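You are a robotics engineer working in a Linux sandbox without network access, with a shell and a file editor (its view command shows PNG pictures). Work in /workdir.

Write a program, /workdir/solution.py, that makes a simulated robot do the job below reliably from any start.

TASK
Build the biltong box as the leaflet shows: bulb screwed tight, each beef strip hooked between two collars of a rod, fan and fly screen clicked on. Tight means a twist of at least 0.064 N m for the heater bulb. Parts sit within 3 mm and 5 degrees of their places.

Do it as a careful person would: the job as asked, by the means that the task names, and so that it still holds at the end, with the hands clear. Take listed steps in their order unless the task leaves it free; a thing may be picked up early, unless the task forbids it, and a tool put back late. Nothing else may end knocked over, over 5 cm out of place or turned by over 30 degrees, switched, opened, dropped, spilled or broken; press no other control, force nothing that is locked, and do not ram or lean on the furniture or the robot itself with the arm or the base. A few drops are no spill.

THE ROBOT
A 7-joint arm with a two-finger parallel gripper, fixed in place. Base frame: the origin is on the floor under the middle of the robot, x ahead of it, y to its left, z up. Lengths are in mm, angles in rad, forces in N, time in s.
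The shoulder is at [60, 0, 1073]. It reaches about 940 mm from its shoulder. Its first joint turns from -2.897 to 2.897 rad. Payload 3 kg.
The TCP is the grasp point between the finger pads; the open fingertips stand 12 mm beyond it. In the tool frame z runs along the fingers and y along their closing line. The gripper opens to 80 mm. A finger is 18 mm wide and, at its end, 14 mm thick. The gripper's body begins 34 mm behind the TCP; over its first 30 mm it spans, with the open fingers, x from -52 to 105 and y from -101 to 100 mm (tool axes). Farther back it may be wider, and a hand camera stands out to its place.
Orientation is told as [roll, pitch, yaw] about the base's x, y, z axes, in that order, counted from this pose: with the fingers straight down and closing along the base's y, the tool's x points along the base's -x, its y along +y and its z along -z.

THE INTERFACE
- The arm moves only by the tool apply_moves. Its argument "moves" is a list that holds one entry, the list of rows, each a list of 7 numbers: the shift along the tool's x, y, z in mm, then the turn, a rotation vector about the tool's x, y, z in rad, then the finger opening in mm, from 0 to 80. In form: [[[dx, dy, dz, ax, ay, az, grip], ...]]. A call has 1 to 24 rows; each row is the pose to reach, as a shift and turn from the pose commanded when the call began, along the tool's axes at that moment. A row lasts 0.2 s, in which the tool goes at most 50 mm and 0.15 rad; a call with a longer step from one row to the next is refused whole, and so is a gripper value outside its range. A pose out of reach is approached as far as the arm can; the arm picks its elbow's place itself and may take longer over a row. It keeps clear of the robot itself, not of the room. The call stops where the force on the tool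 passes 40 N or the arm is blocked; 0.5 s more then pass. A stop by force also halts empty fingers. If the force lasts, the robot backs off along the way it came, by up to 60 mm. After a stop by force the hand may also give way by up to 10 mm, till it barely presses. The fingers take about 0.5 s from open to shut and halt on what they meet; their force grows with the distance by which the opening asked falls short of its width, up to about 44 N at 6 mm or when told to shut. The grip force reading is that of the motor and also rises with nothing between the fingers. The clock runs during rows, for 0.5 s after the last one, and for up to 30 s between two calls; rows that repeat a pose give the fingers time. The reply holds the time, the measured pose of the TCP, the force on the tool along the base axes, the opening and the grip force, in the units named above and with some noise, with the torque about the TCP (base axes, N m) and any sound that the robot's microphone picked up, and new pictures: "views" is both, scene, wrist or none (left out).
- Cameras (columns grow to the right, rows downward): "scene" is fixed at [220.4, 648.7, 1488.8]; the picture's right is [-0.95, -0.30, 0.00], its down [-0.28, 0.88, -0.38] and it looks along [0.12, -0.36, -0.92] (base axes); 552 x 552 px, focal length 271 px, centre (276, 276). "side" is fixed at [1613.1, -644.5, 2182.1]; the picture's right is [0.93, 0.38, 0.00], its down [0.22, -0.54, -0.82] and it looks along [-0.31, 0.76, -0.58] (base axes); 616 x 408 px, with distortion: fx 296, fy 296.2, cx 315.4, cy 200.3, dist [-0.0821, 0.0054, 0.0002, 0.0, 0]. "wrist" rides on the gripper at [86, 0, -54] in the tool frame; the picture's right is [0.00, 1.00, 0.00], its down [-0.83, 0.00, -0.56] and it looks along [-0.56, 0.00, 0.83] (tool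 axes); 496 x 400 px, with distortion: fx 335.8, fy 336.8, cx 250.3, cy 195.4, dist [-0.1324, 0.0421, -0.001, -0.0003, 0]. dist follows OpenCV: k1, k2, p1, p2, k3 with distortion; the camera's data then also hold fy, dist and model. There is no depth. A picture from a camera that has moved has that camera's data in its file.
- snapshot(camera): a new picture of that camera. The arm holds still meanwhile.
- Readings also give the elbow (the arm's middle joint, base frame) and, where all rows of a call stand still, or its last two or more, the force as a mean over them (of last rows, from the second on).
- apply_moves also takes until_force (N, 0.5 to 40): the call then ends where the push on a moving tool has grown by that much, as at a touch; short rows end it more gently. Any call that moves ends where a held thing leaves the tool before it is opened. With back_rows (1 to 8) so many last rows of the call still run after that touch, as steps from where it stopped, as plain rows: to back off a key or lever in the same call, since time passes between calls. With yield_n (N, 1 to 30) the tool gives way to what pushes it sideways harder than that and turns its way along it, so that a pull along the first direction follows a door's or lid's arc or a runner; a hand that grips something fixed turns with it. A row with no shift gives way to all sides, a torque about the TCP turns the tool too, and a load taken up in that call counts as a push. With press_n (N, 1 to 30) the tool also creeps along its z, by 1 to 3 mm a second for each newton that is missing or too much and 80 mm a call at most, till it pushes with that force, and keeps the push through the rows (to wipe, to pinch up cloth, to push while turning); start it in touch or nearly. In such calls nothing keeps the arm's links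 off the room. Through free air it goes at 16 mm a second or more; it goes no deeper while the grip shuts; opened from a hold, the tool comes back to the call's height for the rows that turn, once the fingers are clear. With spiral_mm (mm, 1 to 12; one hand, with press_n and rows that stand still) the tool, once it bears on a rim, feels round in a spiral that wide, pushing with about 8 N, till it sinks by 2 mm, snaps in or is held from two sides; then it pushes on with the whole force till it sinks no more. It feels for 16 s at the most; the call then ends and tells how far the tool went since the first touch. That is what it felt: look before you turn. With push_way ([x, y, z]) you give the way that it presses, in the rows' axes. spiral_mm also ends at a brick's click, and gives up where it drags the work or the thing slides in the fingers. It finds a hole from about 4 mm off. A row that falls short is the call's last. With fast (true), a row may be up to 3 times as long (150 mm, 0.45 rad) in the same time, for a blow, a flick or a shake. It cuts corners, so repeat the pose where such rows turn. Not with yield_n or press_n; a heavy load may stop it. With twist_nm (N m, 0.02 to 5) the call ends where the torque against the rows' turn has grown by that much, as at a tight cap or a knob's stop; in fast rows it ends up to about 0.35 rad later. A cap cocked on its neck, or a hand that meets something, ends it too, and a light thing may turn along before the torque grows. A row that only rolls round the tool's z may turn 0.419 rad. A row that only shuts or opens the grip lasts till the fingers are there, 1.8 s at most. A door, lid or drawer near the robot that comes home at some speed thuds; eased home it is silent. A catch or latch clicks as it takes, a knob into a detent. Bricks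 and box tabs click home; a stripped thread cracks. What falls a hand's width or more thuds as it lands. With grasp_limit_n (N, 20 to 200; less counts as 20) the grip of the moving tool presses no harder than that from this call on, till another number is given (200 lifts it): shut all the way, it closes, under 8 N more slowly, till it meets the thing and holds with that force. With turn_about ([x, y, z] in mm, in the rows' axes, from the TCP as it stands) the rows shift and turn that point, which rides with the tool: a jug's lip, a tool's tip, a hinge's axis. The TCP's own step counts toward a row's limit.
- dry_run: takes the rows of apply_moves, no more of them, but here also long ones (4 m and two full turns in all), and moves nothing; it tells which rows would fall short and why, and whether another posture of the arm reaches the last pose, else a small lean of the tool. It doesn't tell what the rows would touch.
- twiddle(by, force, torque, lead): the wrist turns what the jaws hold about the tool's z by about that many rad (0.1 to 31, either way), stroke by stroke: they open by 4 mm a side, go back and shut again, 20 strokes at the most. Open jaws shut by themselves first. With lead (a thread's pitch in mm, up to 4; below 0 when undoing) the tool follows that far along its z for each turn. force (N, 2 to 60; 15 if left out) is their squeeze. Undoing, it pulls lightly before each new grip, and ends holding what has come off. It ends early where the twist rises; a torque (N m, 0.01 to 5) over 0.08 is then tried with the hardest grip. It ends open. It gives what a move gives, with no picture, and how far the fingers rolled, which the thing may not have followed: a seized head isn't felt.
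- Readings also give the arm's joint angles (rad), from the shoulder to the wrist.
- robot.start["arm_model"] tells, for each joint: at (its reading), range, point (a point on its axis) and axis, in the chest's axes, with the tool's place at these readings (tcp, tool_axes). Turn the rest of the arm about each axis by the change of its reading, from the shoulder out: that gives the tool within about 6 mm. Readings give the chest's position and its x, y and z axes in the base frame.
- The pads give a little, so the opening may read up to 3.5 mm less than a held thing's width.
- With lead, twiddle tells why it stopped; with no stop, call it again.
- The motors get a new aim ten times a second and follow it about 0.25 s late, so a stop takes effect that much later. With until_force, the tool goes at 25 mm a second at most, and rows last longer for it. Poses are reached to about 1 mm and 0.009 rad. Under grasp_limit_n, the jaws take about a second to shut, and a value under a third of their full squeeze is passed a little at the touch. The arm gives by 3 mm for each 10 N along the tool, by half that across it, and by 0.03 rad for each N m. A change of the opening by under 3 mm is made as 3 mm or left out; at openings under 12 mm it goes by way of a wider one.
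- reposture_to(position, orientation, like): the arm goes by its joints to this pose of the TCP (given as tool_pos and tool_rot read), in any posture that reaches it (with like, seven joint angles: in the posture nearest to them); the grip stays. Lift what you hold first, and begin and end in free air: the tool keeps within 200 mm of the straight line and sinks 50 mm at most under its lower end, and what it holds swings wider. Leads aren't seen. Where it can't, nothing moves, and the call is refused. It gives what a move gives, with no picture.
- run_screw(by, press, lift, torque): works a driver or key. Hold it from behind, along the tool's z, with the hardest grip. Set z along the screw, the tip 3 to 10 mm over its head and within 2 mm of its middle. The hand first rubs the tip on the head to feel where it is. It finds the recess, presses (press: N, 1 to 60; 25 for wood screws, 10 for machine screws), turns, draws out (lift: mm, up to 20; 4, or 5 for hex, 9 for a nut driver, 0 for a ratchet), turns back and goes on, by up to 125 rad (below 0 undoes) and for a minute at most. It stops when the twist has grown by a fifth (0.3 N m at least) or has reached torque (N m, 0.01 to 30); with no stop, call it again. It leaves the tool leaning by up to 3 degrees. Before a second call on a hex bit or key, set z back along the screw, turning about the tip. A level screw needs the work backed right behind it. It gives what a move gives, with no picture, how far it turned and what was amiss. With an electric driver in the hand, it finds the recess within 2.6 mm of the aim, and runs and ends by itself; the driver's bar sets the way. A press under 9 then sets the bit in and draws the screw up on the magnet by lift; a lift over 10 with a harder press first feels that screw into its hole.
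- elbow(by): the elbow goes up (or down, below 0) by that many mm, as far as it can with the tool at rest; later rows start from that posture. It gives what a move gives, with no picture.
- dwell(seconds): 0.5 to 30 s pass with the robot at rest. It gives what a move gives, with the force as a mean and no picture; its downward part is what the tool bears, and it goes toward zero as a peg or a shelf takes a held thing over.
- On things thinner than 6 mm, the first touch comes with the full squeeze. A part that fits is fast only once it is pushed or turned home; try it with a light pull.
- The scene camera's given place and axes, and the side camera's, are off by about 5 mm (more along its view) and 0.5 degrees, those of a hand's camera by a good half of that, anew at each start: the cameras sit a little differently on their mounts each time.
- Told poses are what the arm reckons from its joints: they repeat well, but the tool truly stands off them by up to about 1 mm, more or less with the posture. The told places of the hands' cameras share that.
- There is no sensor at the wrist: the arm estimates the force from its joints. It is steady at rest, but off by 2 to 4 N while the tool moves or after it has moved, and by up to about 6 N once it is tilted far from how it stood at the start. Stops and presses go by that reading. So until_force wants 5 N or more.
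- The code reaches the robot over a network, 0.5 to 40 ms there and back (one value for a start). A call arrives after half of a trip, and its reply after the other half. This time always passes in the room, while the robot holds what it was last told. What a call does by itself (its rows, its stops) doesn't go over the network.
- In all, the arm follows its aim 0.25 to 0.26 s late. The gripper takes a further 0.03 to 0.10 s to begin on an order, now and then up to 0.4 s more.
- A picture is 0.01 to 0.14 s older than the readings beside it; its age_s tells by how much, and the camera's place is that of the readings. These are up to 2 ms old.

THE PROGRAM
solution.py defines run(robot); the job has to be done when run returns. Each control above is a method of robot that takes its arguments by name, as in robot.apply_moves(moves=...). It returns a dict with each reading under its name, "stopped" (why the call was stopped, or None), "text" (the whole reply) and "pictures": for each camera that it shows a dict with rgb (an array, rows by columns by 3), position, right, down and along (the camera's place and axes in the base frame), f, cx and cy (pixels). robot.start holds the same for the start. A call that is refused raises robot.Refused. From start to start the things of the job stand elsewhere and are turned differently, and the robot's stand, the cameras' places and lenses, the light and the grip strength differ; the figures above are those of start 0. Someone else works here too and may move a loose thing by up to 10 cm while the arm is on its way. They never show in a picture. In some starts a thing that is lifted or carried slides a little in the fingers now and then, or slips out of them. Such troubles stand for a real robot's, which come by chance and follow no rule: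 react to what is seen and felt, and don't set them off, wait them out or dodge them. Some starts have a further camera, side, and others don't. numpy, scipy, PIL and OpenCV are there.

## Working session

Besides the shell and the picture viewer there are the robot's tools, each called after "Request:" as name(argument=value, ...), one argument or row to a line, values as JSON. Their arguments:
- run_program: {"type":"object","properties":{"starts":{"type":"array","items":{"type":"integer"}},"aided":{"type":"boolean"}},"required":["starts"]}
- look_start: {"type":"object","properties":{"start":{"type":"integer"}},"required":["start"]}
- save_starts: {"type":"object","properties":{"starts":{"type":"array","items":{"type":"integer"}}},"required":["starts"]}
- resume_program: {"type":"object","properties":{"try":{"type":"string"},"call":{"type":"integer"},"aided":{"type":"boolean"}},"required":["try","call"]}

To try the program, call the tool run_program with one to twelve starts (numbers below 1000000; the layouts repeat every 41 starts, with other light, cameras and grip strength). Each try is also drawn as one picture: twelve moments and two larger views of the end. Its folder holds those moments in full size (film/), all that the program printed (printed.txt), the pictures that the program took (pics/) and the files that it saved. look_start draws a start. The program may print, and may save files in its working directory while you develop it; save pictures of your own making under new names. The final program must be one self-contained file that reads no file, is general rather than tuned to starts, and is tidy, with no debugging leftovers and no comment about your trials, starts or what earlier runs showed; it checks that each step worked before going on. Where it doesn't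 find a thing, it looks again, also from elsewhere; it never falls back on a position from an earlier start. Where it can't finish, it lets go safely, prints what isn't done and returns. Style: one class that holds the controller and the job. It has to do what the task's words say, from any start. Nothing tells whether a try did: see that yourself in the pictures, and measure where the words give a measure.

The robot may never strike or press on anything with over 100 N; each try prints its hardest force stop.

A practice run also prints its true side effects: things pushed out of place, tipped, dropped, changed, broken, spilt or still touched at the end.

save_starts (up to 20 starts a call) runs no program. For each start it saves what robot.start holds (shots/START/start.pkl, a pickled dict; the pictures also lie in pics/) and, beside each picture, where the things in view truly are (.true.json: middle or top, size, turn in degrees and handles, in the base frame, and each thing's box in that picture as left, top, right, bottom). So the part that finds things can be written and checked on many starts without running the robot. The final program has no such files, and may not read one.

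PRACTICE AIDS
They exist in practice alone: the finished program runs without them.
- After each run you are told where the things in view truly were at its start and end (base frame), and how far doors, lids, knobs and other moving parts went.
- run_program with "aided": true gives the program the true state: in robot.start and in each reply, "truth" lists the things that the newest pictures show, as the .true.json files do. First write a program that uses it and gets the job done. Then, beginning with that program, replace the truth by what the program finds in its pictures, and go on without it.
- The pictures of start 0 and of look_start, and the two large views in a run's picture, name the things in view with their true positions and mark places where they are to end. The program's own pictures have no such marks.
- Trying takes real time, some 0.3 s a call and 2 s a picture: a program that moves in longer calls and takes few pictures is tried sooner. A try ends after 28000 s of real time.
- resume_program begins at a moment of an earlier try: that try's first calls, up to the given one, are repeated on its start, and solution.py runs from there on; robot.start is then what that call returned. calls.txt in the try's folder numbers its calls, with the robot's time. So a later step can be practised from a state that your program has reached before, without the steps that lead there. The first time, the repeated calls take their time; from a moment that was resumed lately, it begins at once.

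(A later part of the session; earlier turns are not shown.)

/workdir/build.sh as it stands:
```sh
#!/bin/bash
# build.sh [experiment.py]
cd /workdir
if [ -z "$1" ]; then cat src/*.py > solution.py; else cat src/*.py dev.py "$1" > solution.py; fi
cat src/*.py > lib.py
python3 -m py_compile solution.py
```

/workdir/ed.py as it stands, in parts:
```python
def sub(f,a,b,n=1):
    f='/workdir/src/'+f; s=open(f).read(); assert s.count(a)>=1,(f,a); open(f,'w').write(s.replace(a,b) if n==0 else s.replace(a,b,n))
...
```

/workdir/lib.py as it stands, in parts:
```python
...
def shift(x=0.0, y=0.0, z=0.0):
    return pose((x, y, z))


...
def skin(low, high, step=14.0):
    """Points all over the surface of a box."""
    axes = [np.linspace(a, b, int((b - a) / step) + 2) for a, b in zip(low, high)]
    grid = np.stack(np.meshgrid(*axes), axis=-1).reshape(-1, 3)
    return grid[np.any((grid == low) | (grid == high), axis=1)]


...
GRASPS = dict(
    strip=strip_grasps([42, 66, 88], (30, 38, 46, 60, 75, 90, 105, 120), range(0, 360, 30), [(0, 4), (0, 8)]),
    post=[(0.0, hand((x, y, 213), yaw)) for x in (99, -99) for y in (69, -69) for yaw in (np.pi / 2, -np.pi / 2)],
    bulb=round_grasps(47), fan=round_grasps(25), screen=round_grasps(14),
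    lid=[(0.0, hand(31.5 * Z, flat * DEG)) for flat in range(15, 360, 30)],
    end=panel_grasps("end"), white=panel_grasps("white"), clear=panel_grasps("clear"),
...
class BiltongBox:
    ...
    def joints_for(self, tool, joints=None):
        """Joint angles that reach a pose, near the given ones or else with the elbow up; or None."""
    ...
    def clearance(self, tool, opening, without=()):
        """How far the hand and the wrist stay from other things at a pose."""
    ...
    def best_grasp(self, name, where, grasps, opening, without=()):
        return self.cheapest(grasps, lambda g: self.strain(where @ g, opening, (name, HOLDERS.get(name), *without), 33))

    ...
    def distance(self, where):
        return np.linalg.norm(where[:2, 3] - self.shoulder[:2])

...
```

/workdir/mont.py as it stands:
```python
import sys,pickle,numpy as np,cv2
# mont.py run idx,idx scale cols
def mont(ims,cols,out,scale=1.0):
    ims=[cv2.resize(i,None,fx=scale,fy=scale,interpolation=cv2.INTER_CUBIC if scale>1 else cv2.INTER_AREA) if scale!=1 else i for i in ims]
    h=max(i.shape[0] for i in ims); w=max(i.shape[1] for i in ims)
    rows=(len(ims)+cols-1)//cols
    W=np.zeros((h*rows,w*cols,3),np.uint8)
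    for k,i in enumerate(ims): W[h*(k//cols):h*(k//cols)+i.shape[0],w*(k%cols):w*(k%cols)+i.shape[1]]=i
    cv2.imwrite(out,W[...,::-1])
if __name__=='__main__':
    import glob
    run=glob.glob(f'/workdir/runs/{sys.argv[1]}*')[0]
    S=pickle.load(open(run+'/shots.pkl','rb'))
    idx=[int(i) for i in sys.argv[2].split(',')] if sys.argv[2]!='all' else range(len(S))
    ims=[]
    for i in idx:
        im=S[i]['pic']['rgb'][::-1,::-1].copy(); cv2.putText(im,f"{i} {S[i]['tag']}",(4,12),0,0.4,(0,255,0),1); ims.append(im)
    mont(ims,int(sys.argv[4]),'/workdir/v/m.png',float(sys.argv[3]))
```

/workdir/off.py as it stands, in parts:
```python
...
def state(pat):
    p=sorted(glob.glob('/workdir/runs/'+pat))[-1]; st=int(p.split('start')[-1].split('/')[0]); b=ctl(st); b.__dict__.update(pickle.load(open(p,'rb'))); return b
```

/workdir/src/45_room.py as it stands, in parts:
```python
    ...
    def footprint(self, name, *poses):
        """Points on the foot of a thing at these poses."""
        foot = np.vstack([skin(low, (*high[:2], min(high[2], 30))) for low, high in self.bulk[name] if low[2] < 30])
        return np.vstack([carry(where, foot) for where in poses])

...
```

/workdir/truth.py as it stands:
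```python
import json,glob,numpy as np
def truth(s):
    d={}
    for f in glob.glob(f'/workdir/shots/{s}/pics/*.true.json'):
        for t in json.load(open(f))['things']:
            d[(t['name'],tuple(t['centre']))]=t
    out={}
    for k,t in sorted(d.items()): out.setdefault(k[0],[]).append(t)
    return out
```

Request:
run_program(
  starts=[54,55,56,57],
  aided=true,
)

```text
start 54: the program ran to its end; ended at 2484 s after 1225 calls; force stops 0; side effects: none; picture: runs/055_start54/film.png
truly, at the start (base frame, mm): biltong box frame middle [629.0, 59.0, 852.0], turned -91.0 degrees; drip plate middle [589.0, -137.0, 749.0], turned 174.0 degrees; notched end panel middle [664.0, 303.0, 852.0], turned -73.0 degrees; notched end panel middle [702.0, 315.0, 852.0], turned -73.0 degrees; clear front panel middle [740.0, 326.0, 852.0], turned -73.0 degrees; white back panel middle [778.0, 338.0, 852.0], turned -73.0 degrees; hanging rod middle [367.0, 77.0, 758.0], turned -96.0 degrees; hanging rod middle [403.0, 73.0, 758.0], turned -96.0 degrees; hanging rod middle [439.0, 69.0, 758.0], turned -96.0 degrees; hooked beef strip middle [486.0, -267.0, 828.0], turned -9.0 degrees; hooked beef strip middle [523.0, -273.0, 828.0], turned -9.0 degrees; hooked beef strip middle [559.0, -279.0, 828.0], turned -9.0 degrees; hooked beef strip middle [596.0, -284.0, 828.0], turned -9.0 degrees; hooked beef strip middle [632.0, -290.0, 828.0], turned -9.0 degrees; hooked beef strip middle [669.0, -295.0, 828.0], turned -9.0 degrees; biltong box lid middle [490.0, 340.0, 754.0], turned -89.0 degrees
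truly, at the end (base frame, mm): biltong box frame middle [629.0, 58.0, 852.0], turned -91.0 degrees; notched end panel middle [628.0, -41.0, 864.0], turned 179.0 degrees; notched end panel middle [633.0, 156.0, 864.0], turned 179.0 degrees; clear front panel middle [733.0, 324.0, 852.0], turned -73.0 degrees; white back panel middle [700.0, 56.0, 864.0], turned -91.0 degrees; hooked beef strip middle [435.0, 259.0, 765.0], turned 180.0 degrees; hooked beef strip middle [523.0, -274.0, 828.0], turned -8.0 degrees; hooked beef strip middle [559.0, -280.0, 828.0], turned -8.0 degrees; hooked beef strip middle [596.0, -285.0, 828.0], turned -8.0 degrees; biltong box lid middle [490.0, 340.0, 754.0], turned -89.0 degrees; small round fan middle [376.0, -209.0, 755.0], turned -101.0 degrees; teal fly screen middle [358.0, -287.0, 746.0], turned -92.0 degrees; rod rest middle [403.0, 73.0, 750.0], turned -96.0 degrees; panel rack middle [715.0, 318.0, 761.0], turned -73.0 degrees; wing nut middle [720.0, 470.0, 750.0], turned 90.0 degrees
strip 1: the hook slipped out of the fingers
strip 1: the fallen strip is out of reach
strip 1: the arm was held up: stopped in row 15: the arm was blocked (forearm on something outside); the commanded pose is now the measured one
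strip 1: the fallen strip is out of reach
strip 1: the fallen strip is out of reach
GAVE UP strip0

start 55: the program crashed; ended at 920 s after 452 calls; force stops 0; side effects: none; picture: runs/055_start55/film.png
truly, at the start (base frame, mm): biltong box frame middle [552.0, -44.0, 852.0], turned 10.0 degrees; drip plate middle [539.0, -236.0, 749.0], turned 20.0 degrees; notched end panel middle [672.0, 211.0, 852.0], turned -100.0 degrees; notched end panel middle [711.0, 204.0, 852.0], turned -100.0 degrees; clear front panel middle [751.0, 196.0, 852.0], turned -100.0 degrees; white back panel middle [790.0, 189.0, 852.0], turned -100.0 degrees; hanging rod middle [314.0, -70.0, 758.0], turned -80.0 degrees; hanging rod middle [350.0, -64.0, 758.0], turned -80.0 degrees; hanging rod middle [385.0, -58.0, 758.0], turned -80.0 degrees; hooked beef strip middle [469.0, -399.0, 828.0], turned 2.0 degrees; hooked beef strip middle [506.0, -397.0, 828.0], turned 2.0 degrees; hooked beef strip middle [543.0, -396.0, 828.0], turned 2.0 degrees; hooked beef strip middle [580.0, -395.0, 828.0], turned 2.0 degrees; hooked beef strip middle [617.0, -393.0, 828.0], turned 2.0 degrees; hooked beef strip middle [654.0, -392.0, 828.0], turned 2.0 degrees; biltong box lid middle [428.0, 229.0, 754.0], turned -119.0 degrees
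truly, at the end (base frame, mm): biltong box frame middle [601.0, 0.0, 852.0], turned 7.0 degrees; drip plate middle [602.0, 1.0, 823.0], turned 8.0 degrees; notched end panel middle [699.0, 14.0, 864.0], turned 97.0 degrees; notched end panel middle [503.0, -12.0, 864.0], turned 97.0 degrees; clear front panel middle [751.0, 196.0, 852.0], turned -100.0 degrees; white back panel middle [592.0, 70.0, 864.0], turned -172.0 degrees; hanging rod middle [597.0, 37.0, 932.0], turned 8.0 degrees; hanging rod middle [601.0, 1.0, 932.0], turned 7.0 degrees; hanging rod middle [606.0, -34.0, 932.0], turned 8.0 degrees; hooked beef strip middle [477.0, -399.0, 828.0], turned 2.0 degrees; hooked beef strip middle [506.0, -397.0, 828.0], turned 2.0 degrees; hooked beef strip middle [543.0, -396.0, 828.0], turned 2.0 degrees; hooked beef strip middle [580.0, -395.0, 828.0], turned 2.0 degrees; hooked beef strip middle [617.0, -393.0, 828.0], turned 2.0 degrees; hooked beef strip middle [654.0, -392.0, 828.0], turned 2.0 degrees; biltong box lid middle [428.0, 229.0, 754.0], turned -119.0 degrees
strip 1: the hook slipped out of the fingers
Traceback (most recent call last):
  File "solution.py", line 2062, in run
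    play(Dev(robot),drop=lambda n:[('hook',int(rng.integers(13,30)))] if n.startswith('strip') else [])
    ~~~~^^^^^^^^^^^^^^^^^^^^^^^^^^^^^^^^^^^^^^^^^^^^^^^^^^^^^^^^^^^^^^^^^^^^^^^^^^^^^^^^^^^^^^^^^^^^^^^
  File "solution.py", line 2053, in play
    if not b.persist(*st): print('GAVE UP',n); b.trace('GAVE UP'); break
           ~~~~~~~~~^^^^^
  File "solution.py", line 1953, in persist
    done = work() is not False
           ~~~~^^
  File "solution.py", line 1859, in hang_strip
    return self.rehang_strip(index)
           ~~~~~~~~~~~~~~~~~^^^^^^^
  File "solution.py", line 1591, in rehang_strip
    self.set_frame_right()
    ~~~~~~~~~~~~~~~~~~~~^^
  File "solution.py", line 1691, in set_frame_right
    if not self.slide_frame(self.frame_trouble):
           ~~~~~~~~~~~~~~~~^^^^^^^^^^^^^^^^^^^^
  File "solution.py", line 1666, in slide_frame
    goal = self.plan_shove("frame", trouble, **options)[1]
           ~~~~~~~~~~~~~~~^^^^^^^^^^^^^^^^^^^^^^^^^^^^^
  File "solution.py", line 959, in plan_shove
    start, foot, without = self.place[name], self.footprint(name, np.eye(4)), (name, "rod", *through)
                                             ~~~~~~~~~~~~~~^^^^^^^^^^^^^^^^^
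  File "solution.py", line 926, in footprint
    foot = np.vstack([skin(low, np.minimum(high, [np.inf, np.inf, 30])) for low, high in self.bulk[name]])
                      ~~~~^^^^^^^^^^^^^^^^^^^^^^^^^^^^^^^^^^^^^^^^^^^^^
  File "solution.py", line 321, in skin
    axes = [np.linspace(a, b, int((b - a) / step) + 2) for a, b in zip(low, high)]
            ~~~~~~~~~~~^^^^^^^^^^^^^^^^^^^^^^^^^^^^^^^
ValueError: Number of samples, -9, must be non-negative.

start 56: the program crashed; ended at 1560 s after 800 calls; force stops 0; side effects: none; picture: runs/055_start56/film.png
truly, at the start (base frame, mm): biltong box frame middle [468.0, 434.0, 852.0], turned 155.0 degrees; drip plate middle [619.0, 265.0, 749.0], turned 45.0 degrees; notched end panel middle [360.0, 673.0, 852.0], turned -44.0 degrees; notched end panel middle [388.0, 702.0, 852.0], turned -44.0 degrees; clear front panel middle [416.0, 730.0, 852.0], turned -44.0 degrees; white back panel middle [443.0, 759.0, 852.0], turned -44.0 degrees; hanging rod middle [292.0, 287.0, 758.0], turned -37.0 degrees; hanging rod middle [314.0, 316.0, 758.0], turned -37.0 degrees; hanging rod middle [336.0, 344.0, 758.0], turned -37.0 degrees; hooked beef strip middle [646.0, 135.0, 828.0], turned 42.0 degrees; hooked beef strip middle [673.0, 160.0, 828.0], turned 42.0 degrees; hooked beef strip middle [701.0, 184.0, 828.0], turned 42.0 degrees; hooked beef strip middle [728.0, 209.0, 828.0], turned 42.0 degrees; hooked beef strip middle [756.0, 234.0, 828.0], turned 42.0 degrees; hooked beef strip middle [783.0, 259.0, 828.0], turned 42.0 degrees; biltong box lid middle [192.0, 590.0, 754.0], turned -72.0 degrees
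truly, at the end (base frame, mm): biltong box frame middle [476.0, 438.0, 852.0], turned 137.0 degrees; drip plate middle [475.0, 437.0, 823.0], turned 137.0 degrees; notched end panel middle [402.0, 504.0, 864.0], turned -133.0 degrees; notched end panel middle [548.0, 370.0, 864.0], turned -133.0 degrees; clear front panel middle [392.0, 696.0, 852.0], turned -63.0 degrees; white back panel middle [428.0, 385.0, 864.0], turned -43.0 degrees; hanging rod middle [450.0, 411.0, 932.0], turned -43.0 degrees; hanging rod middle [476.0, 437.0, 932.0], turned -43.0 degrees; hanging rod middle [500.0, 464.0, 932.0], turned -43.0 degrees; hooked beef strip middle [420.0, 438.0, 895.0], turned -43.0 degrees; hooked beef strip middle [701.0, 184.0, 828.0], turned 42.0 degrees; hooked beef strip middle [729.0, 209.0, 828.0], turned 42.0 degrees; hooked beef strip middle [756.0, 234.0, 828.0], turned 42.0 degrees; hooked beef strip middle [784.0, 258.0, 828.0], turned 42.0 degrees; biltong box lid middle [193.0, 591.0, 754.0], turned -72.0 degrees; rod rest middle [302.0, 300.0, 750.0], turned -37.0 degrees
strip 1: the hook slipped out of the fingers
strip 1: the hook did not catch
strip 1: the hook did not catch
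strip 2: the hook slipped out of the fingers
Traceback (most recent call last):
  File "solution.py", line 2062, in run
    play(Dev(robot),drop=lambda n:[('hook',int(rng.integers(13,30)))] if n.startswith('strip') else [])
    ~~~~^^^^^^^^^^^^^^^^^^^^^^^^^^^^^^^^^^^^^^^^^^^^^^^^^^^^^^^^^^^^^^^^^^^^^^^^^^^^^^^^^^^^^^^^^^^^^^^
  File "solution.py", line 2053, in play
    if not b.persist(*st): print('GAVE UP',n); b.trace('GAVE UP'); break
           ~~~~~~~~~^^^^^
  File "solution.py", line 1953, in persist
    done = work() is not False
           ~~~~^^
  File "solution.py", line 1859, in hang_strip
    return self.rehang_strip(index)
           ~~~~~~~~~~~~~~~~~^^^^^^^
  File "solution.py", line 1591, in rehang_strip
    self.set_frame_right()
    ~~~~~~~~~~~~~~~~~~~~^^
  File "solution.py", line 1691, in set_frame_right
    if not self.slide_frame(self.frame_trouble):
           ~~~~~~~~~~~~~~~~^^^^^^^^^^^^^^^^^^^^
  File "solution.py", line 1666, in slide_frame
    goal = self.plan_shove("frame", trouble, **options)[1]
           ~~~~~~~~~~~~~~~^^^^^^^^^^^^^^^^^^^^^^^^^^^^^
  File "solution.py", line 959, in plan_shove
    start, foot, without = self.place[name], self.footprint(name, np.eye(4)), (name, "rod", *through)
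                                             ~~~~~~~~~~~~~~^^^^^^^^^^^^^^^^^
  File "solution.py", line 926, in footprint
    foot = np.vstack([skin(low, np.minimum(high, [np.inf, np.inf, 30])) for low, high in self.bulk[name]])
                      ~~~~^^^^^^^^^^^^^^^^^^^^^^^^^^^^^^^^^^^^^^^^^^^^^
  File "solution.py", line 321, in skin
    axes = [np.linspace(a, b, int((b - a) / step) + 2) for a, b in zip(low, high)]
            ~~~~~~~~~~~^^^^^^^^^^^^^^^^^^^^^^^^^^^^^^^
ValueError: Number of samples, -9, must be non-negative.

start 57: the program ran to its end; ended at 1202 s after 596 calls; force stops 0; side effects: none; picture: runs/055_start57/film.png
truly, at the start (base frame, mm): biltong box frame middle [462.0, 359.0, 852.0], turned 148.0 degrees; drip plate middle [627.0, 205.0, 749.0], turned 52.0 degrees; notched end panel middle [282.0, 559.0, 852.0], turned -50.0 degrees; notched end panel middle [312.0, 584.0, 852.0], turned -50.0 degrees; clear front panel middle [343.0, 610.0, 852.0], turned -50.0 degrees; white back panel middle [374.0, 635.0, 852.0], turned -50.0 degrees; hanging rod middle [321.0, 192.0, 758.0], turned -47.0 degrees; hanging rod middle [348.0, 216.0, 758.0], turned -47.0 degrees; hanging rod middle [374.0, 241.0, 758.0], turned -47.0 degrees; hooked beef strip middle [652.0, 55.0, 828.0], turned 43.0 degrees; hooked beef strip middle [679.0, 80.0, 828.0], turned 43.0 degrees; hooked beef strip middle [705.0, 106.0, 828.0], turned 43.0 degrees; hooked beef strip middle [732.0, 131.0, 828.0], turned 43.0 degrees; hooked beef strip middle [759.0, 157.0, 828.0], turned 43.0 degrees; hooked beef strip middle [786.0, 182.0, 828.0], turned 43.0 degrees; biltong box lid middle [169.0, 473.0, 754.0], turned 139.0 degrees
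truly, at the end (base frame, mm): biltong box frame middle [463.0, 359.0, 852.0], turned 147.0 degrees; notched end panel middle [380.0, 412.0, 864.0], turned -123.0 degrees; notched end panel middle [547.0, 305.0, 864.0], turned -123.0 degrees; clear front panel middle [343.0, 610.0, 852.0], turned -50.0 degrees; white back panel middle [426.0, 300.0, 864.0], turned 147.0 degrees; hanging rod middle [444.0, 328.0, 932.0], turned -33.0 degrees; hanging rod middle [462.0, 360.0, 932.0], turned 147.0 degrees; hanging rod middle [391.0, 243.0, 758.0], turned -50.0 degrees; hooked beef strip middle [652.0, 55.0, 828.0], turned 43.0 degrees; hooked beef strip middle [679.0, 80.0, 828.0], turned 43.0 degrees; hooked beef strip middle [705.0, 106.0, 828.0], turned 43.0 degrees; hooked beef strip middle [732.0, 131.0, 828.0], turned 43.0 degrees; hooked beef strip middle [759.0, 157.0, 828.0], turned 43.0 degrees; hooked beef strip middle [786.0, 182.0, 828.0], turned 43.0 degrees; biltong box lid middle [169.0, 473.0, 754.0], turned 139.0 degrees; small round fan middle [540.0, 56.0, 755.0], turned -40.0 degrees
finding the parts: the bulb was not found
rod 3: the rod could not be picked up
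rod 3: the rod could not be picked up
rod 3: the rod could not be picked up
rod 3: there is no room to take hold of the rod
rod 3: there is no room to take hold of the rod
GAVE UP rod2
```

```bash
cd /workdir && ./S 055 | sed 's/NOTE DROPPED: the held thing left the tool//g; s/TROUBLE strip . the hook slipped out of the fingers//g; s/ E[0-9]*//g' | cut -c1-900
```

```text
== 055_start54
  survey@44 cal0.87 red[0.23, 0.62]
  bulb@70 c1 g17 seat-0.4 sits1.0(-0,0,-1)p17
  tight@140 tw0.175 tw0.035 tw0.017 sits0.95(0,-1,-1)p19
  plate@182 c24 g44 seat-0.3 g43 seat-1.0 sits0.82(-0,0,1)p26
  reach@185 
  panel0@224 SHOVE rack 36.73[-0.0, -10.5, 0.0]-0.00 c7 c5 g44 w-1 bottom0.1 sits0.58(-0,0,0)p33
  panel1@250 c5 g44 w-1 bottom0.1 sits0.6(0,0,-0)p37
  panel2@276 c12 g44 w0 bottom0.0 sits0.6(0,0,0)p41
  rod0@301 c4 g44 HELD(0.63,0.64,-2.15,0.3)p43 HELD(0.65,0.64,-2.16,0.31)p44 seat-0.4 sits0.84(0,0,-1)p45
  rod1@325 c2 g44 seat-0.4 sits0.84(0,-0,-1)p49
  rod2@350 c2 g43 HELD(0.64,0.69,-1.83,-0.02)p52 seat-0.2 sits0.75(1,-0,-1)p53
  ... <350 p53 NOTE drop [('hook', 18)]> c22 g23 <366 p55  heard: thud> <366 p55 > FOUND5v0.75[,474.52,-203.66,749.25]up0.07p69 DRAW FOUND5v0.79[,511.65,-203.79,748.77]up0.07p79 DRAW FOUND5v0.76[,472.85,-205.34,748.79]up0.07p89 DRAW FOUND5v0.79[,507.23,-205.66,748.78]up0.07p99 DRAW FOUND5v0.80[,544.45,-191.98,748.81]up0.07p109 DRAW FOUND5v0.80[,579.59,-206.68,748.52]up0.08p119 DRAW <614 p119 TROUBLE strip 1 the fallen strip is out of reach> FOUND5v0.81[,570.53,-203.21,748.43]up0.08p133 DRAW <665 p133 NOTE row 3: the arm was blocked (forearm on something outside) the forearm leant on s> <666 p133 NOTE row 4: the arm was blocked (forearm on something outside) the forearm leant on s> <667 p133 NOTE row 3: the arm was blocked (forearm on something outside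) the forearm leant on s> FOUND5v0.80[,570.51,-203.18,748.66]up0.08p143 DRAW <703 p143 NOTE row 15: the arm was blocked (forearm on somethi
== 055_start55
  survey@51 cal0.84 red[0.44, 0.28]
  bulb@86 c1 g16 HELD(0.87,0.88,2.06,-1.52)p20 seat5.7 sits0.95(-0,-0,-0)p21
  tight@169 SHOVE frame 27.78[31.5, 0.0, 0.0]-4.00 c4 tw0.332 tw0.035 tw0.017 sits0.92(-1,0,0)p25
  plate@212 c8 g42 seat-0.1 g43 seat-0.6 sits0.81(0,-1,0)p32
  reach@215 
  panel0@242 c7 g42 w-1 bottom-0.1 sits0.58(0,0,-0)p37
  panel1@269 c6 g42 w-1 bottom-0.2 sits0.56(0,0,-0)p41
  panel2@295 c3 g42 w-2 bottom-0.2 sits0.75(-0,0,1)p45
  rod0@319 c16 g42 seat-0.2 sits0.76(-1,-0,-2)p49
  rod1@344 c5 g42 seat-0.5 sits0.78(-1,0,-2)p53
  rod2@368 c5 g42 seat-0.6 sits0.6(-1,-0,-2)p57
  ... <368 p57 NOTE drop [('hook', 24)]> c25 g24 <383 p59  heard: thud> <383 p59 > FOUND5v0.77[,562.81,-277.36,799.03]upp73 BY3.49 g25 HELD(0.3,0.3,2.04,-0.23)p74 hung-0.7
== 055_start56
  survey@48 cal0.89 red[0.59, 0.24]
  bulb@74 c0 g16 seat-0.5 sits0.97(-0,-0,-0)p17
  tight@144 tw0.175 tw0.035 tw0.035 sits0.97(0,-0,-1)p19
  plate@218 SHOVE frame 34.27[0.39, -0.34, 0.0]-19.95 c0 c15 <163 p21 missed plate 0.0> c22 c21 g26 seat0.2 g26 seat-0.6 sits0.88(0,-0,1)p31
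  reach@221 
  panel0@260 SHOVE rack 57.48[0.0, -42.0, 0.0]-20.00 c6 c4 g27 w-3 bottom-0.0 sits0.51(-0,0,0)p38
  panel1@286 c4 g27 w-2 bottom-0.1 sits0.56(0,-0,0)p42
  panel2@313 c29 g26 w-3 bottom-0.4 sits0.82(-0,-0,0)p46
  rod0@339 c2 g26 SHOVE cradle 30.91[0.0, 21.0, 0.0]0.00 seat-0.2 sits0.79(0,0,-1)p50
  rod1@364 c2 g26 seat-0.2 sits0.84(-1,-0,-1)p54
  rod2@389 c8 g27 seat-0.0 sits0.82(-1,-0,-1)p58
  strip0@658 <389 p58 NOTE drop [('hook', 17)]> c22 g27 <404 p60  heard: thud, thud> <404 p60 > FOUND5v0.75[594.82,206.52,753.62]up-0.08p74 g15 LAY141.9 FOUND5v0.81[165.19,498.32,765.76]up0.06p85 BY57.06 g26 HELD(-0.0,-0.0,0.0,0.0)p86 <517 p86 NOTE row 5: the arm was blocked (hand on something outside) the wrist leant on someth> <517 p86 hook on [ 0.  15.  11.5] yaw 0.00 z [0.0, 0.0, 1.0] z 161.4 F [-0.2 -1.1 -2.5] T [-0.> <518 p86 NOTE row 6: the arm was blocked (hand on something outside) the wrist leant on someth> <518 p86 hook on [ 0.   0.  11.5] yaw 0.00 z [0.0, 0.0, 1.0] z 162.7 F [ 0.1  0.  -3.5] T [-0.> <519 p86 NOTE row 7: the arm was blocked (hand on something outside) the wrist leant on someth> hung24.2 <520 p86 NOTE row 6: the arm was blocked (hand on something outside) the wrist leant on someth> <520 p86 unhook [ 0.   0.  11.5] yaw 0.00 z [0.0, 0.0, 1.0] z 163.1 F [-0.1 -0.3
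  ... <658 p108 NOTE drop [('hook', 19)]> c22 g27 <673 p110  heard: thud, thud | hardest press of base,> <673 p110 > FOUND5v0.83[604.04,313.8,749.15]up0.07p124 g15 LAY216.4 FOUND5v0.37[219.19,515.71,762.2,]up-0.08p135 FOUND5v0.38[219.28,515.63,762.46]up-0.08p135 FOUND5v0.81[171.64,499.71,766.17]up0.06p135 BY199.75 g27 HELD(0.58,0.62,2.15,0.85)p136 hung0.8
== 055_start57
  survey@154 cal0.81 red[0.67, 0.24] <107 p27 TROUBLE finding the parts the bulb was not found> cal0.8 red[0.67, 0.23]
  bulb@180 c0 g17 seat6.2 sits0.9(-0,0,-0)p45
  tight@250 tw0.314 tw0.035 tw0.017 sits0.97(-1,-0,0)p47
  plate@295 c14 g31 seat-1.3 g31 HELD(0.42,0.79,1.81,-0.78)p52 seat5.0 seat-2.4 sits0.81(-1,-0,0)p54
  reach@298 
  panel0@328 c4 g30 w-1 mouth-3.5 bottom-0.2 sits0.56(0,-0,-1)p59
  panel1@354 c5 g30 w-1 bottom-0.0 sits0.55(0,0,-1)p63
  panel2@383 c5 g31 w-2 bottom-0.3 sits0.48(0,-0,0)p67
  rod0@409 c2 g30 SHOVE cradle 56.32[0.0, 0.0, 0.0]-8.00 HELD(0.56,0.64,1.64,0.19)p69 HELD(0.58,0.64,1.81,-0.14)p70 seat-0.4 sits0.82(-0,0,-2)p71
  rod1@436 c6 g31 HELD(0.59,0.67,1.9,0.83)p73 HELD(0.61,0.71,2.56,-0.15)p74 seat0.0 sits0.84(-0,0,-2)p75
  ... c32 <443 p76 NOTE row 14: the arm was blocked (forearm on something outside) the forearm leant on> <443 p76 missed rod row 14: the arm was blocked (forearm on something outside)> c36 <452 p77 NOTE row 15: the arm was blocked (forearm on something outside) the forearm leant on> <452 p77 missed rod row 15: the arm was blocked (forearm on something outside)> c44 <461 p78 NOTE row 15: the arm was blocked (forearm on something outside) the forearm leant on> <461 p78 missed rod row 15: the arm was blocked (forearm on something outside)> c40 <478 p81 missed rod row 16: the force on the tool changed by as much as was asked; the command> c45 <485 p82 missed rod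 row 17: the force on the tool changed by as much as was asked; the command> c51 <492 p83 missed rod row 18: the force on the tool changed by as much as was asked; the command> <493 p83 TROUBLE rod 3 the rod could not be picked up> c4
```

```bash
cd /workdir && sed -i 's/for low, high in self.bulk\[name\]\])\n        return np.vstack(\[carry(where, foot)/X/' src/45_room.py && python3 - <<'E'
from ed import *
sub('45_room.py','''        foot = np.vstack([skin(low, np.minimum(high, [np.inf, np.inf, 30])) for low, high in self.bulk[name]])''',
'''        foot = np.vstack([skin(low, (*high[:2], min(high[2], 30))) for low, high in self.bulk[name] if low[2] < 30])''')
E
grep -n "HIT\|chose rod\|SHORT" runs/055_start57/log.txt | tail -22 | cut -c1-260; grep "NOTE" runs/055_start57/log.txt | tail -2 | cut -c1-400
```

```text
209:[409 p71] chose rod 6.42 [ 0.    1.04 22.49] yaw 180.00 z [0.0, -0.2079, -0.9781]
222:[436 p75] chose rod 31.88 [-42.     1.55  22.36] yaw -0.00 z [0.0, -0.309, -0.9511]
226:[443 p76] HIT [396.9 200.3 777.9] yaw 125.51 z [0.2522, 0.1881, -0.9492] [1.196, 0.401, -0.436, 2.536, 2.19, 0.138, -0.408] [163.0, 166.1, 1334.9] [0.5 0.1 0.5]
228:[444 p76] chose rod 35.61 [-42.     1.55  22.36] yaw 180.00 z [0.0, -0.309, -0.9511]
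232:[452 p77] HIT [398.7 201.9 780.1] yaw -54.69 z [0.2536, 0.1878, -0.9489] [1.306, 0.415, -0.532, 2.55, 2.133, 0.166, -3.457] [150.8, 175.0, 1334.1] [0.5 0.6 0.1]
234:[453 p77] chose rod 44.42 [-42.     1.55  22.36] yaw -0.00 z [0.0, -0.309, -0.9511]
238:[461 p78] HIT [400.  205.1 779.9] yaw 126.49 z [0.2573, 0.1938, -0.9467] [1.164, 0.396, -0.407, 2.522, 2.199, 0.126, -0.44] [166.2, 163.1, 1335.0] [0.2 0.5 0.7]
247:[470 p80] chose rod 39.92 [-42.     2.03  22.17] yaw 4.94 z [0.2079, -0.3978, -0.8936]
251:[479 p81] chose rod 45.33 [-42.     2.03  22.17] yaw 4.94 z [0.2079, -0.3978, -0.8936]
254:[486 p82] chose rod 51.15 [-42.     2.03  22.17] yaw 4.94 z [0.2079, -0.3978, -0.8936]
258:[494 p83] chose rod 41.47 [-42.     2.03  22.17] yaw 4.94 z [0.2079, -0.3978, -0.8936]
261:[501 p84] chose rod 47.87 [-42.     2.03  22.17] yaw 4.94 z [0.2079, -0.3978, -0.8936]
264:[508 p85] chose rod 54.38 [-42.     2.03  22.17] yaw 4.94 z [0.2079, -0.3978, -0.8936]
267:[515 p86] chose rod 60.73 [-42.     2.03  22.17] yaw 4.94 z [0.2079, -0.3978, -0.8936]
270:[522 p87] chose rod 65.91 [-42.     2.03  22.17] yaw 4.94 z [0.2079, -0.3978, -0.8936]
273:[529 p88] chose rod 73.44 [-42.     2.03  22.17] yaw 4.94 z [0.2079, -0.3978, -0.8936]
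278:[538 p89] chose rod 44.12 [-42.     2.03  22.17] yaw 4.94 z [0.2079, -0.3978, -0.8936]
281:[545 p90] chose rod 54.36 [-42.     2.03  22.17] yaw 4.94 z [0.2079, -0.3978, -0.8936]
284:[552 p91] chose rod 60.54 [-42.     2.03  22.17] yaw 4.94 z [0.2079, -0.3978, -0.8936]
287:[559 p92] chose rod 67.44 [-42.     2.03  22.17] yaw 4.94 z [0.2079, -0.3978, -0.8936]
290:[566 p93] chose rod 77.18 [-42.     2.03  22.17] yaw 4.94 z [0.2079, -0.3978, -0.8936]
293:[573 p94] chose rod 84.71 [-42.     2.03  22.17] yaw 4.94 z [0.2079, -0.3978, -0.8936]
[452 p77] NOTE stopped in row 15: the arm was blocked (forearm on something outside); the commanded pose is now the measured one the forearm leant on something, up to 45 N | hardest press of base, trunk or arm so far: 45 N | stops so far: 2
[461 p78] NOTE stopped in row 15: the arm was blocked (forearm on something outside); the commanded pose is now the measured one the forearm leant on something, up to 45 N | hardest press of base, trunk or arm so far: 45 N | stops so far: 3
```

View /workdir/runs/055_start57/film.png

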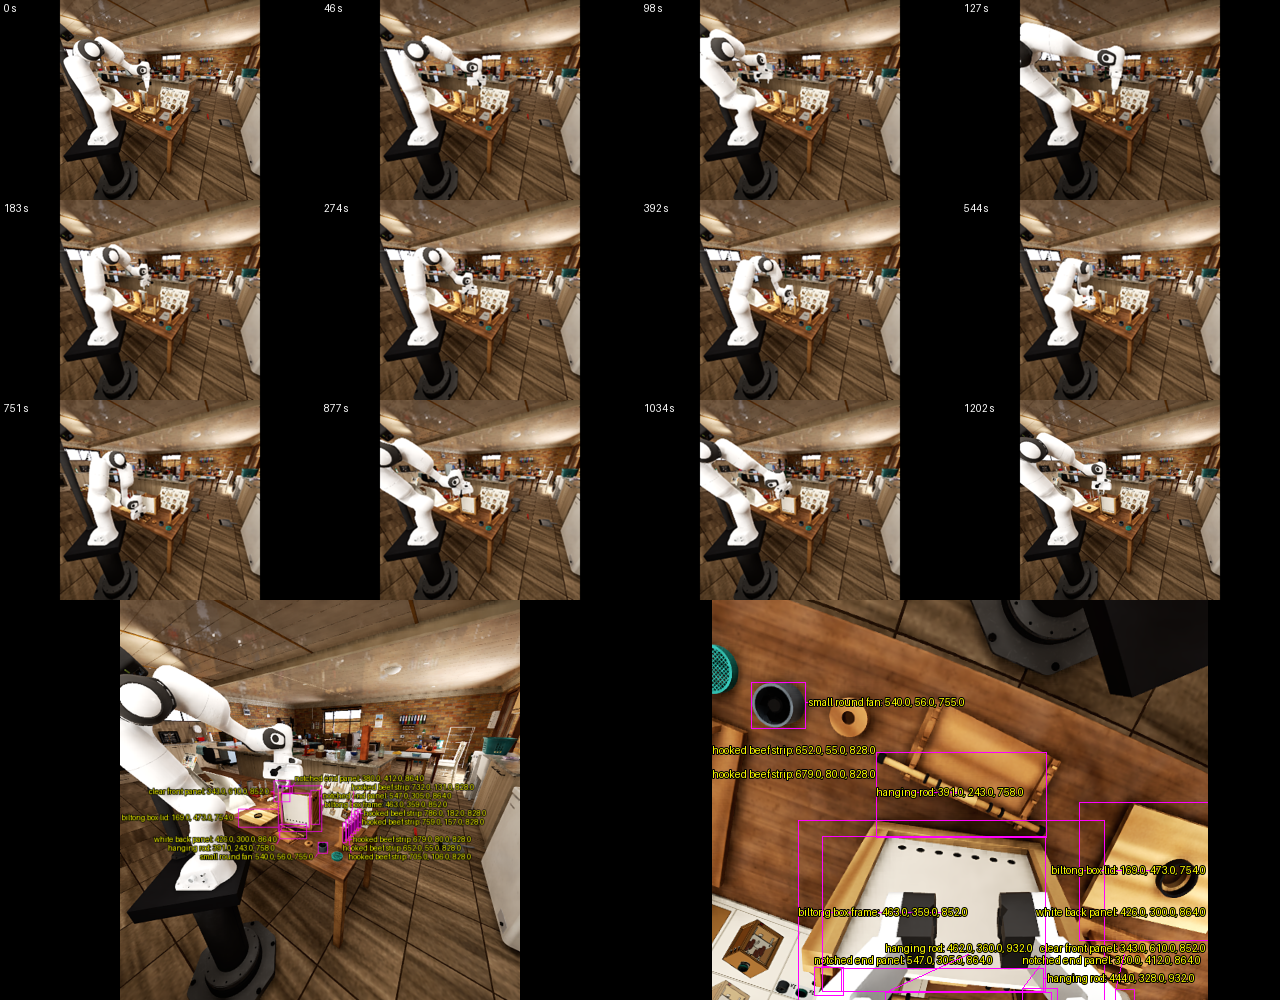

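```bash
cd /workdir && ./build.sh && cat > t44.py <<'E'
from off import *
b=state('055_start57/state_rod0_*')
print(b.joint_range.T)
cr=b.place['cradle']
for dy in (0,21,42,-21,-42):
  for rod in b.spare_rods:
    w=cr@shift(y=dy)@rod; b.place['cradle']=cr@shift(y=dy)
    c,g=b.best_grasp('rod',w,GRASPS['rod'],20)
    print(dy,round(b.distance(w)),round(c,1),None if g is None else (g[:3,3],g[:3,2],b.joints_for(w@g),round(b.clearance(w@g,20,('rod','cradle')),1)))
E
python3 t44.py; grep -h "HIT" runs/055_start5[46]/log.txt | cut -c1-230 | head -20
```

```text
[[-2.86 -1.73 -2.86  0.1  -2.86 -0.58 -3.65]
 [ 2.86  1.73  2.86  3.04  2.86  3.12  2.08]]
0 361 6.4 (array([ 0.  ,  1.04, 22.49]), array([ 0.  , -0.21, -0.98]), array([ 0.7 ,  0.37, -0.06,  2.88, -0.05, -0.32, -1.49]), np.float64(17.5))
0 397 31.7 (array([-42.  ,   1.55,  22.36]), array([ 0.  , -0.31, -0.95]), array([ 0.35,  0.45,  0.19,  2.81,  0.12, -0.43,  1.35]), np.float64(6.3))
21 340 2.3 (array([ 0. ,  0. , 22.6]), array([ 0.,  0., -1.]), array([ 0.64,  0.28,  0.  ,  2.85,  0.  ,  0.01, -1.54]), np.float64(22.8))
21 376 16.3 (array([-42.  ,   1.04,  22.49]), array([ 0.  , -0.21, -0.98]), array([ 0.42,  0.38,  0.12,  2.84,  0.1 , -0.28,  1.39]), np.float64(15.0))
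42 319 2.3 (array([ 0. ,  0. , 22.6]), array([ 0.,  0., -1.]), array([ 0.65,  0.27,  0.  ,  2.91,  0.  , -0.04, -1.53]), 25.0)
42 355 5.5 (array([ 0.  ,  0.52, 22.57]), array([ 0.  , -0.1 , -0.99]), array([ 0.66,  0.32, -0.02,  2.86, -0.02, -0.14, -1.52]), np.float64(16.0))
-21 382 17.1 (array([-42.  ,   1.04,  22.49]), array([ 0.  , -0.21, -0.98]), array([ 0.43,  0.38,  0.11,  2.82,  0.09, -0.27,  1.4 ]), np.float64(14.2))
-21 418 inf None
-42 403 38.5 (array([-42.  ,   2.03,  22.17]), array([ 0.21, -0.4 , -0.89]), array([ 0.37,  0.39,  0.2 ,  2.5 ,  2.3 ,  0.22, -0.82]), np.float64(7.2))
-42 439 inf None
[665 p133] HIT [ 572.2 -205.   796.7] yaw 99.79 z [0.0347, -0.1366, -0.99] [-0.082, 0.499, -0.267, 2.251, 0.019, 0.332, 1.07] [278.9, -40.0, 1312.2] [ 0.5  1.5 -0.5]
[666 p133] HIT [ 572.7 -206.2  796.1] yaw 99.73 z [0.0431, -0.1392, -0.9893] [-0.086, 0.503, -0.264, 2.251, 0.021, 0.319, 1.068] [278.9, -40.0, 1312.2] [-0.7 -0.2  0.5]
[667 p133] HIT [ 570.4 -205.2  792.8] yaw 99.73 z [0.0418, -0.1374, -0.9896] [-0.084, 0.504, -0.264, 2.26, 0.023, 0.309, 1.068] [280.1, -40.0, 1310.9] [-0.9 -0.7  1.2]
[703 p143] HIT [ 571.4 -203.   812.1] yaw 100.13 z [0.0238, -0.1335, -0.9908] [0.047, 0.476, -0.38, 2.257, 0.133, 0.379, 0.983] [274.1, -21.0, 1318.9] [-0.6  0.3  0.7]
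[704 p143] HIT [ 571.9 -202.5 1002. ] yaw 100.19 z [0.0243, -0.1354, -0.9905] [0.161, 0.065, -0.515, 2.208, -0.119, 0.812, 1.119] [157.9, -25.1, 1384.0] [ 1.4 -0.2  1.1]
[1208 p271] HIT [ 631.3 -160.2  755.9] yaw 14.30 z [0.425, 0.1011, -0.8996] [-0.85, 0.792, 0.386, 2.126, -0.932, -0.077, -3.065] [266.9, -189.0, 1240.0] [-0.4 -0.1 -0.4]
[517 p86] HIT [663.4 134.8 901.4] yaw -50.68 z [0.6061, -0.6628, -0.4396] [0.684, 0.476, -0.272, 2.068, -1.452, 0.932, -0.679] [241.1, 119.1, 1317.0] [-0.2 -1.1 -2.5]
[518 p86] HIT [660.  133.6 902.7] yaw -51.77 z [0.5966, -0.675, -0.4342] [0.688, 0.471, -0.271, 2.073, -1.44, 0.951, -0.675] [240.1, 118.9, 1318.2] [ 0.1  0.  -3.5]
[519 p86] HIT [661.9 135.  902.8] yaw -53.89 z [0.6004, -0.6723, -0.4331] [0.686, 0.475, -0.269, 2.068, -1.445, 0.948, -0.66] [240.1, 118.9, 1318.2] [-0.1 -1.  -2.4]
[520 p86] HIT [660.2 134.1 903.1] yaw -52.52 z [0.5938, -0.6775, -0.434] [0.686, 0.473, -0.267, 2.072, -1.438, 0.955, -0.674] [240.1, 118.9, 1318.2] [-0.1 -0.3 -1.6]
[521 p86] HIT [665.1 137.1 900.4] yaw -51.49 z [0.607, -0.6616, -0.4402] [0.679, 0.482, -0.265, 2.059, -1.452, 0.932, -0.674] [243.0, 118.9, 1316.1] [-1.  -0.3 -2.5]
[522 p86] HIT [659.2 133.8 909.2] yaw -47.42 z [0.5993, -0.6699, -0.4383] [0.682, 0.452, -0.265, 2.084, -1.443, 0.948, -0.719] [236.2, 115.0, 1323.1] [ 1.1  0.4 -3.6]
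[530 p87] HIT [663.5 134.  900.2] yaw -50.28 z [0.602, -0.6652, -0.4417] [0.681, 0.48, -0.271, 2.066, -1.45, 0.934, -0.682] [242.0, 119.0, 1317.1] [-1.5  0.2 -2.2]
[531 p87] HIT [660.1 133.6 900.9] yaw -51.31 z [0.5984, -0.6721, -0.4361] [0.684, 0.473, -0.269, 2.075, -1.447, 0.946, -0.675] [239.9, 118.9, 1317.9] [-0.1  0.9 -3.3]
[532 p87] HIT [662.4 134.7 900.7] yaw -52.80 z [0.5998, -0.6713, -0.4355] [0.682, 0.48, -0.267, 2.066, -1.445, 0.946, -0.665] [242.1, 119.8, 1317.1] [ 1.   0.7 -2.8]
[533 p87] HIT [657.8 134.7 901.2] yaw -53.09 z [0.5959, -0.6753, -0.4346] [0.686, 0.471, -0.265, 2.077, -1.442, 0.955, -0.66] [239.1, 118.9, 1317.8] [-1.3  0.1 -1.4]
[534 p87] HIT [663.9 134.9 897.5] yaw -50.23 z [0.6046, -0.6653, -0.438] [0.679, 0.489, -0.265, 2.061, -1.454, 0.937, -0.679] [244.0, 119.9, 1315.1] [-1.3 -0.5 -2.2]
[535 p87] HIT [655.4 131.7 901. ] yaw -45.81 z [0.5952, -0.6726, -0.4398] [0.681, 0.463, -0.264, 2.089, -1.447, 0.948, -0.714] [238.1, 116.9, 1319.9] [-0.3 -1.3 -2.5]
[536 p87] HIT [660.3 132.  896.4] yaw -48.28 z [0.597, -0.6695, -0.442] [0.675, 0.482, -0.264, 2.073, -1.45, 0.939, -0.691] [243.1, 118.9, 1315.9] [-2.7  0.5 -2.6]
[537 p87] HIT [659.9 131.7 896.6] yaw -48.51 z [0.5956, -0.6719, -0.4402] [0.675, 0.48, -0.264, 2.073, -1.45, 0.941, -0.691] [242.1, 118.9, 1317.1] [-2.5  0.3 -2.4]
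```

```bash
cd /workdir && ./S 055 54 | tail -1 | sed 's/ E[0-9]*//g' | cut -c850-3000; grep "^\[[0-9]* p[0-9]*\] strip" runs/055_start54/log.txt | cut -c1-150 | awk 'NR%3==1'; python3 mont.py 055_start54 67,68,131,132,230,231 1 3
```

```text
tside) the forearm leant on s> FOUND5v0.80[,570.51,-203.18,748.66]up0.08p143 DRAW <703 p143 NOTE row 15: the arm was blocked (forearm on something outside) the forearm leant on> <703 p143 TROUBLE strip 1 the arm was held up: row 15: the arm was blocked (forearm on somethin> FOUND5v0.81[,570.64,-203.09,748.5,]up0.08p157 DRAW FOUND5v0.79[,567.99,-207.06,748.85]up0.08p167 DRAW FOUND5v0.83[,565.07,-212.83,748.83]up0.08p177 DRAW FOUND5v0.80[,525.09,-199.5,,748.65]up0.07p187 DRAW FOUND5v0.85[,564.14,-182.15,748.59]up0.08p197 DRAW FOUND5v0.84[,588.94,-183.99,748.83]up0.08p207 DRAW <955 p207 TROUBLE strip 1 the fallen strip is out of reach> FOUND5v0.82[,548.93,-183.47,749.01]up0.07p221 DRAW FOUND5v0.84[,577.84,-182.55,748.87]up0.07p231 DRAW FOUND5v0.83[,537.79,-182.17,748.47]up0.08p241 DRAW FOUND5v0.82[,523.23,-200.1,,748.66]up0.07p251 DRAW FOUND5v0.84[,560.62,-184.17,748.9,]up0.07p261 DRAW FOUND5v0.82[,590.4,-171.11,748.62]up0.07p271 g20 LAY90.48 <1223 p272 TROUBLE strip 1 the fallen strip is out of reach> <1224 p272 GAVE UP>
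[412 p69] strip 5 [0.75] [ 474.52 -203.66  749.25] [-0.35  0.94  0.06 -0.09  0.03 -1.   -0.93 -0.35  0.07]
[534 p99] strip 5 [0.79] [ 507.23 -205.66  748.78] [-0.34  0.94 -0.   -0.07 -0.03 -1.   -0.94 -0.34  0.07]
[661 p133] strip 5 [0.81] [ 570.53 -203.21  748.43] [-0.31  0.95 -0.   -0.07 -0.02 -1.   -0.95 -0.31  0.08]
[788 p167] strip 5 [0.79] [ 567.99 -207.06  748.85] [-0.32  0.95 -0.   -0.07 -0.03 -1.   -0.94 -0.32  0.08]
[908 p197] strip 5 [0.85] [ 564.14 -182.15  748.59] [-0.26  0.97 -0.   -0.07 -0.02 -1.   -0.96 -0.26  0.08]
[1041 p231] strip 5 [0.84] [ 577.84 -182.55  748.87] [-0.27  0.96  0.   -0.07 -0.02 -1.   -0.96 -0.26  0.07]
[1163 p261] strip 5 [0.84] [ 560.62 -184.17  748.9 ] [-0.25  0.97  0.   -0.07 -0.02 -1.   -0.97 -0.25  0.07]
```

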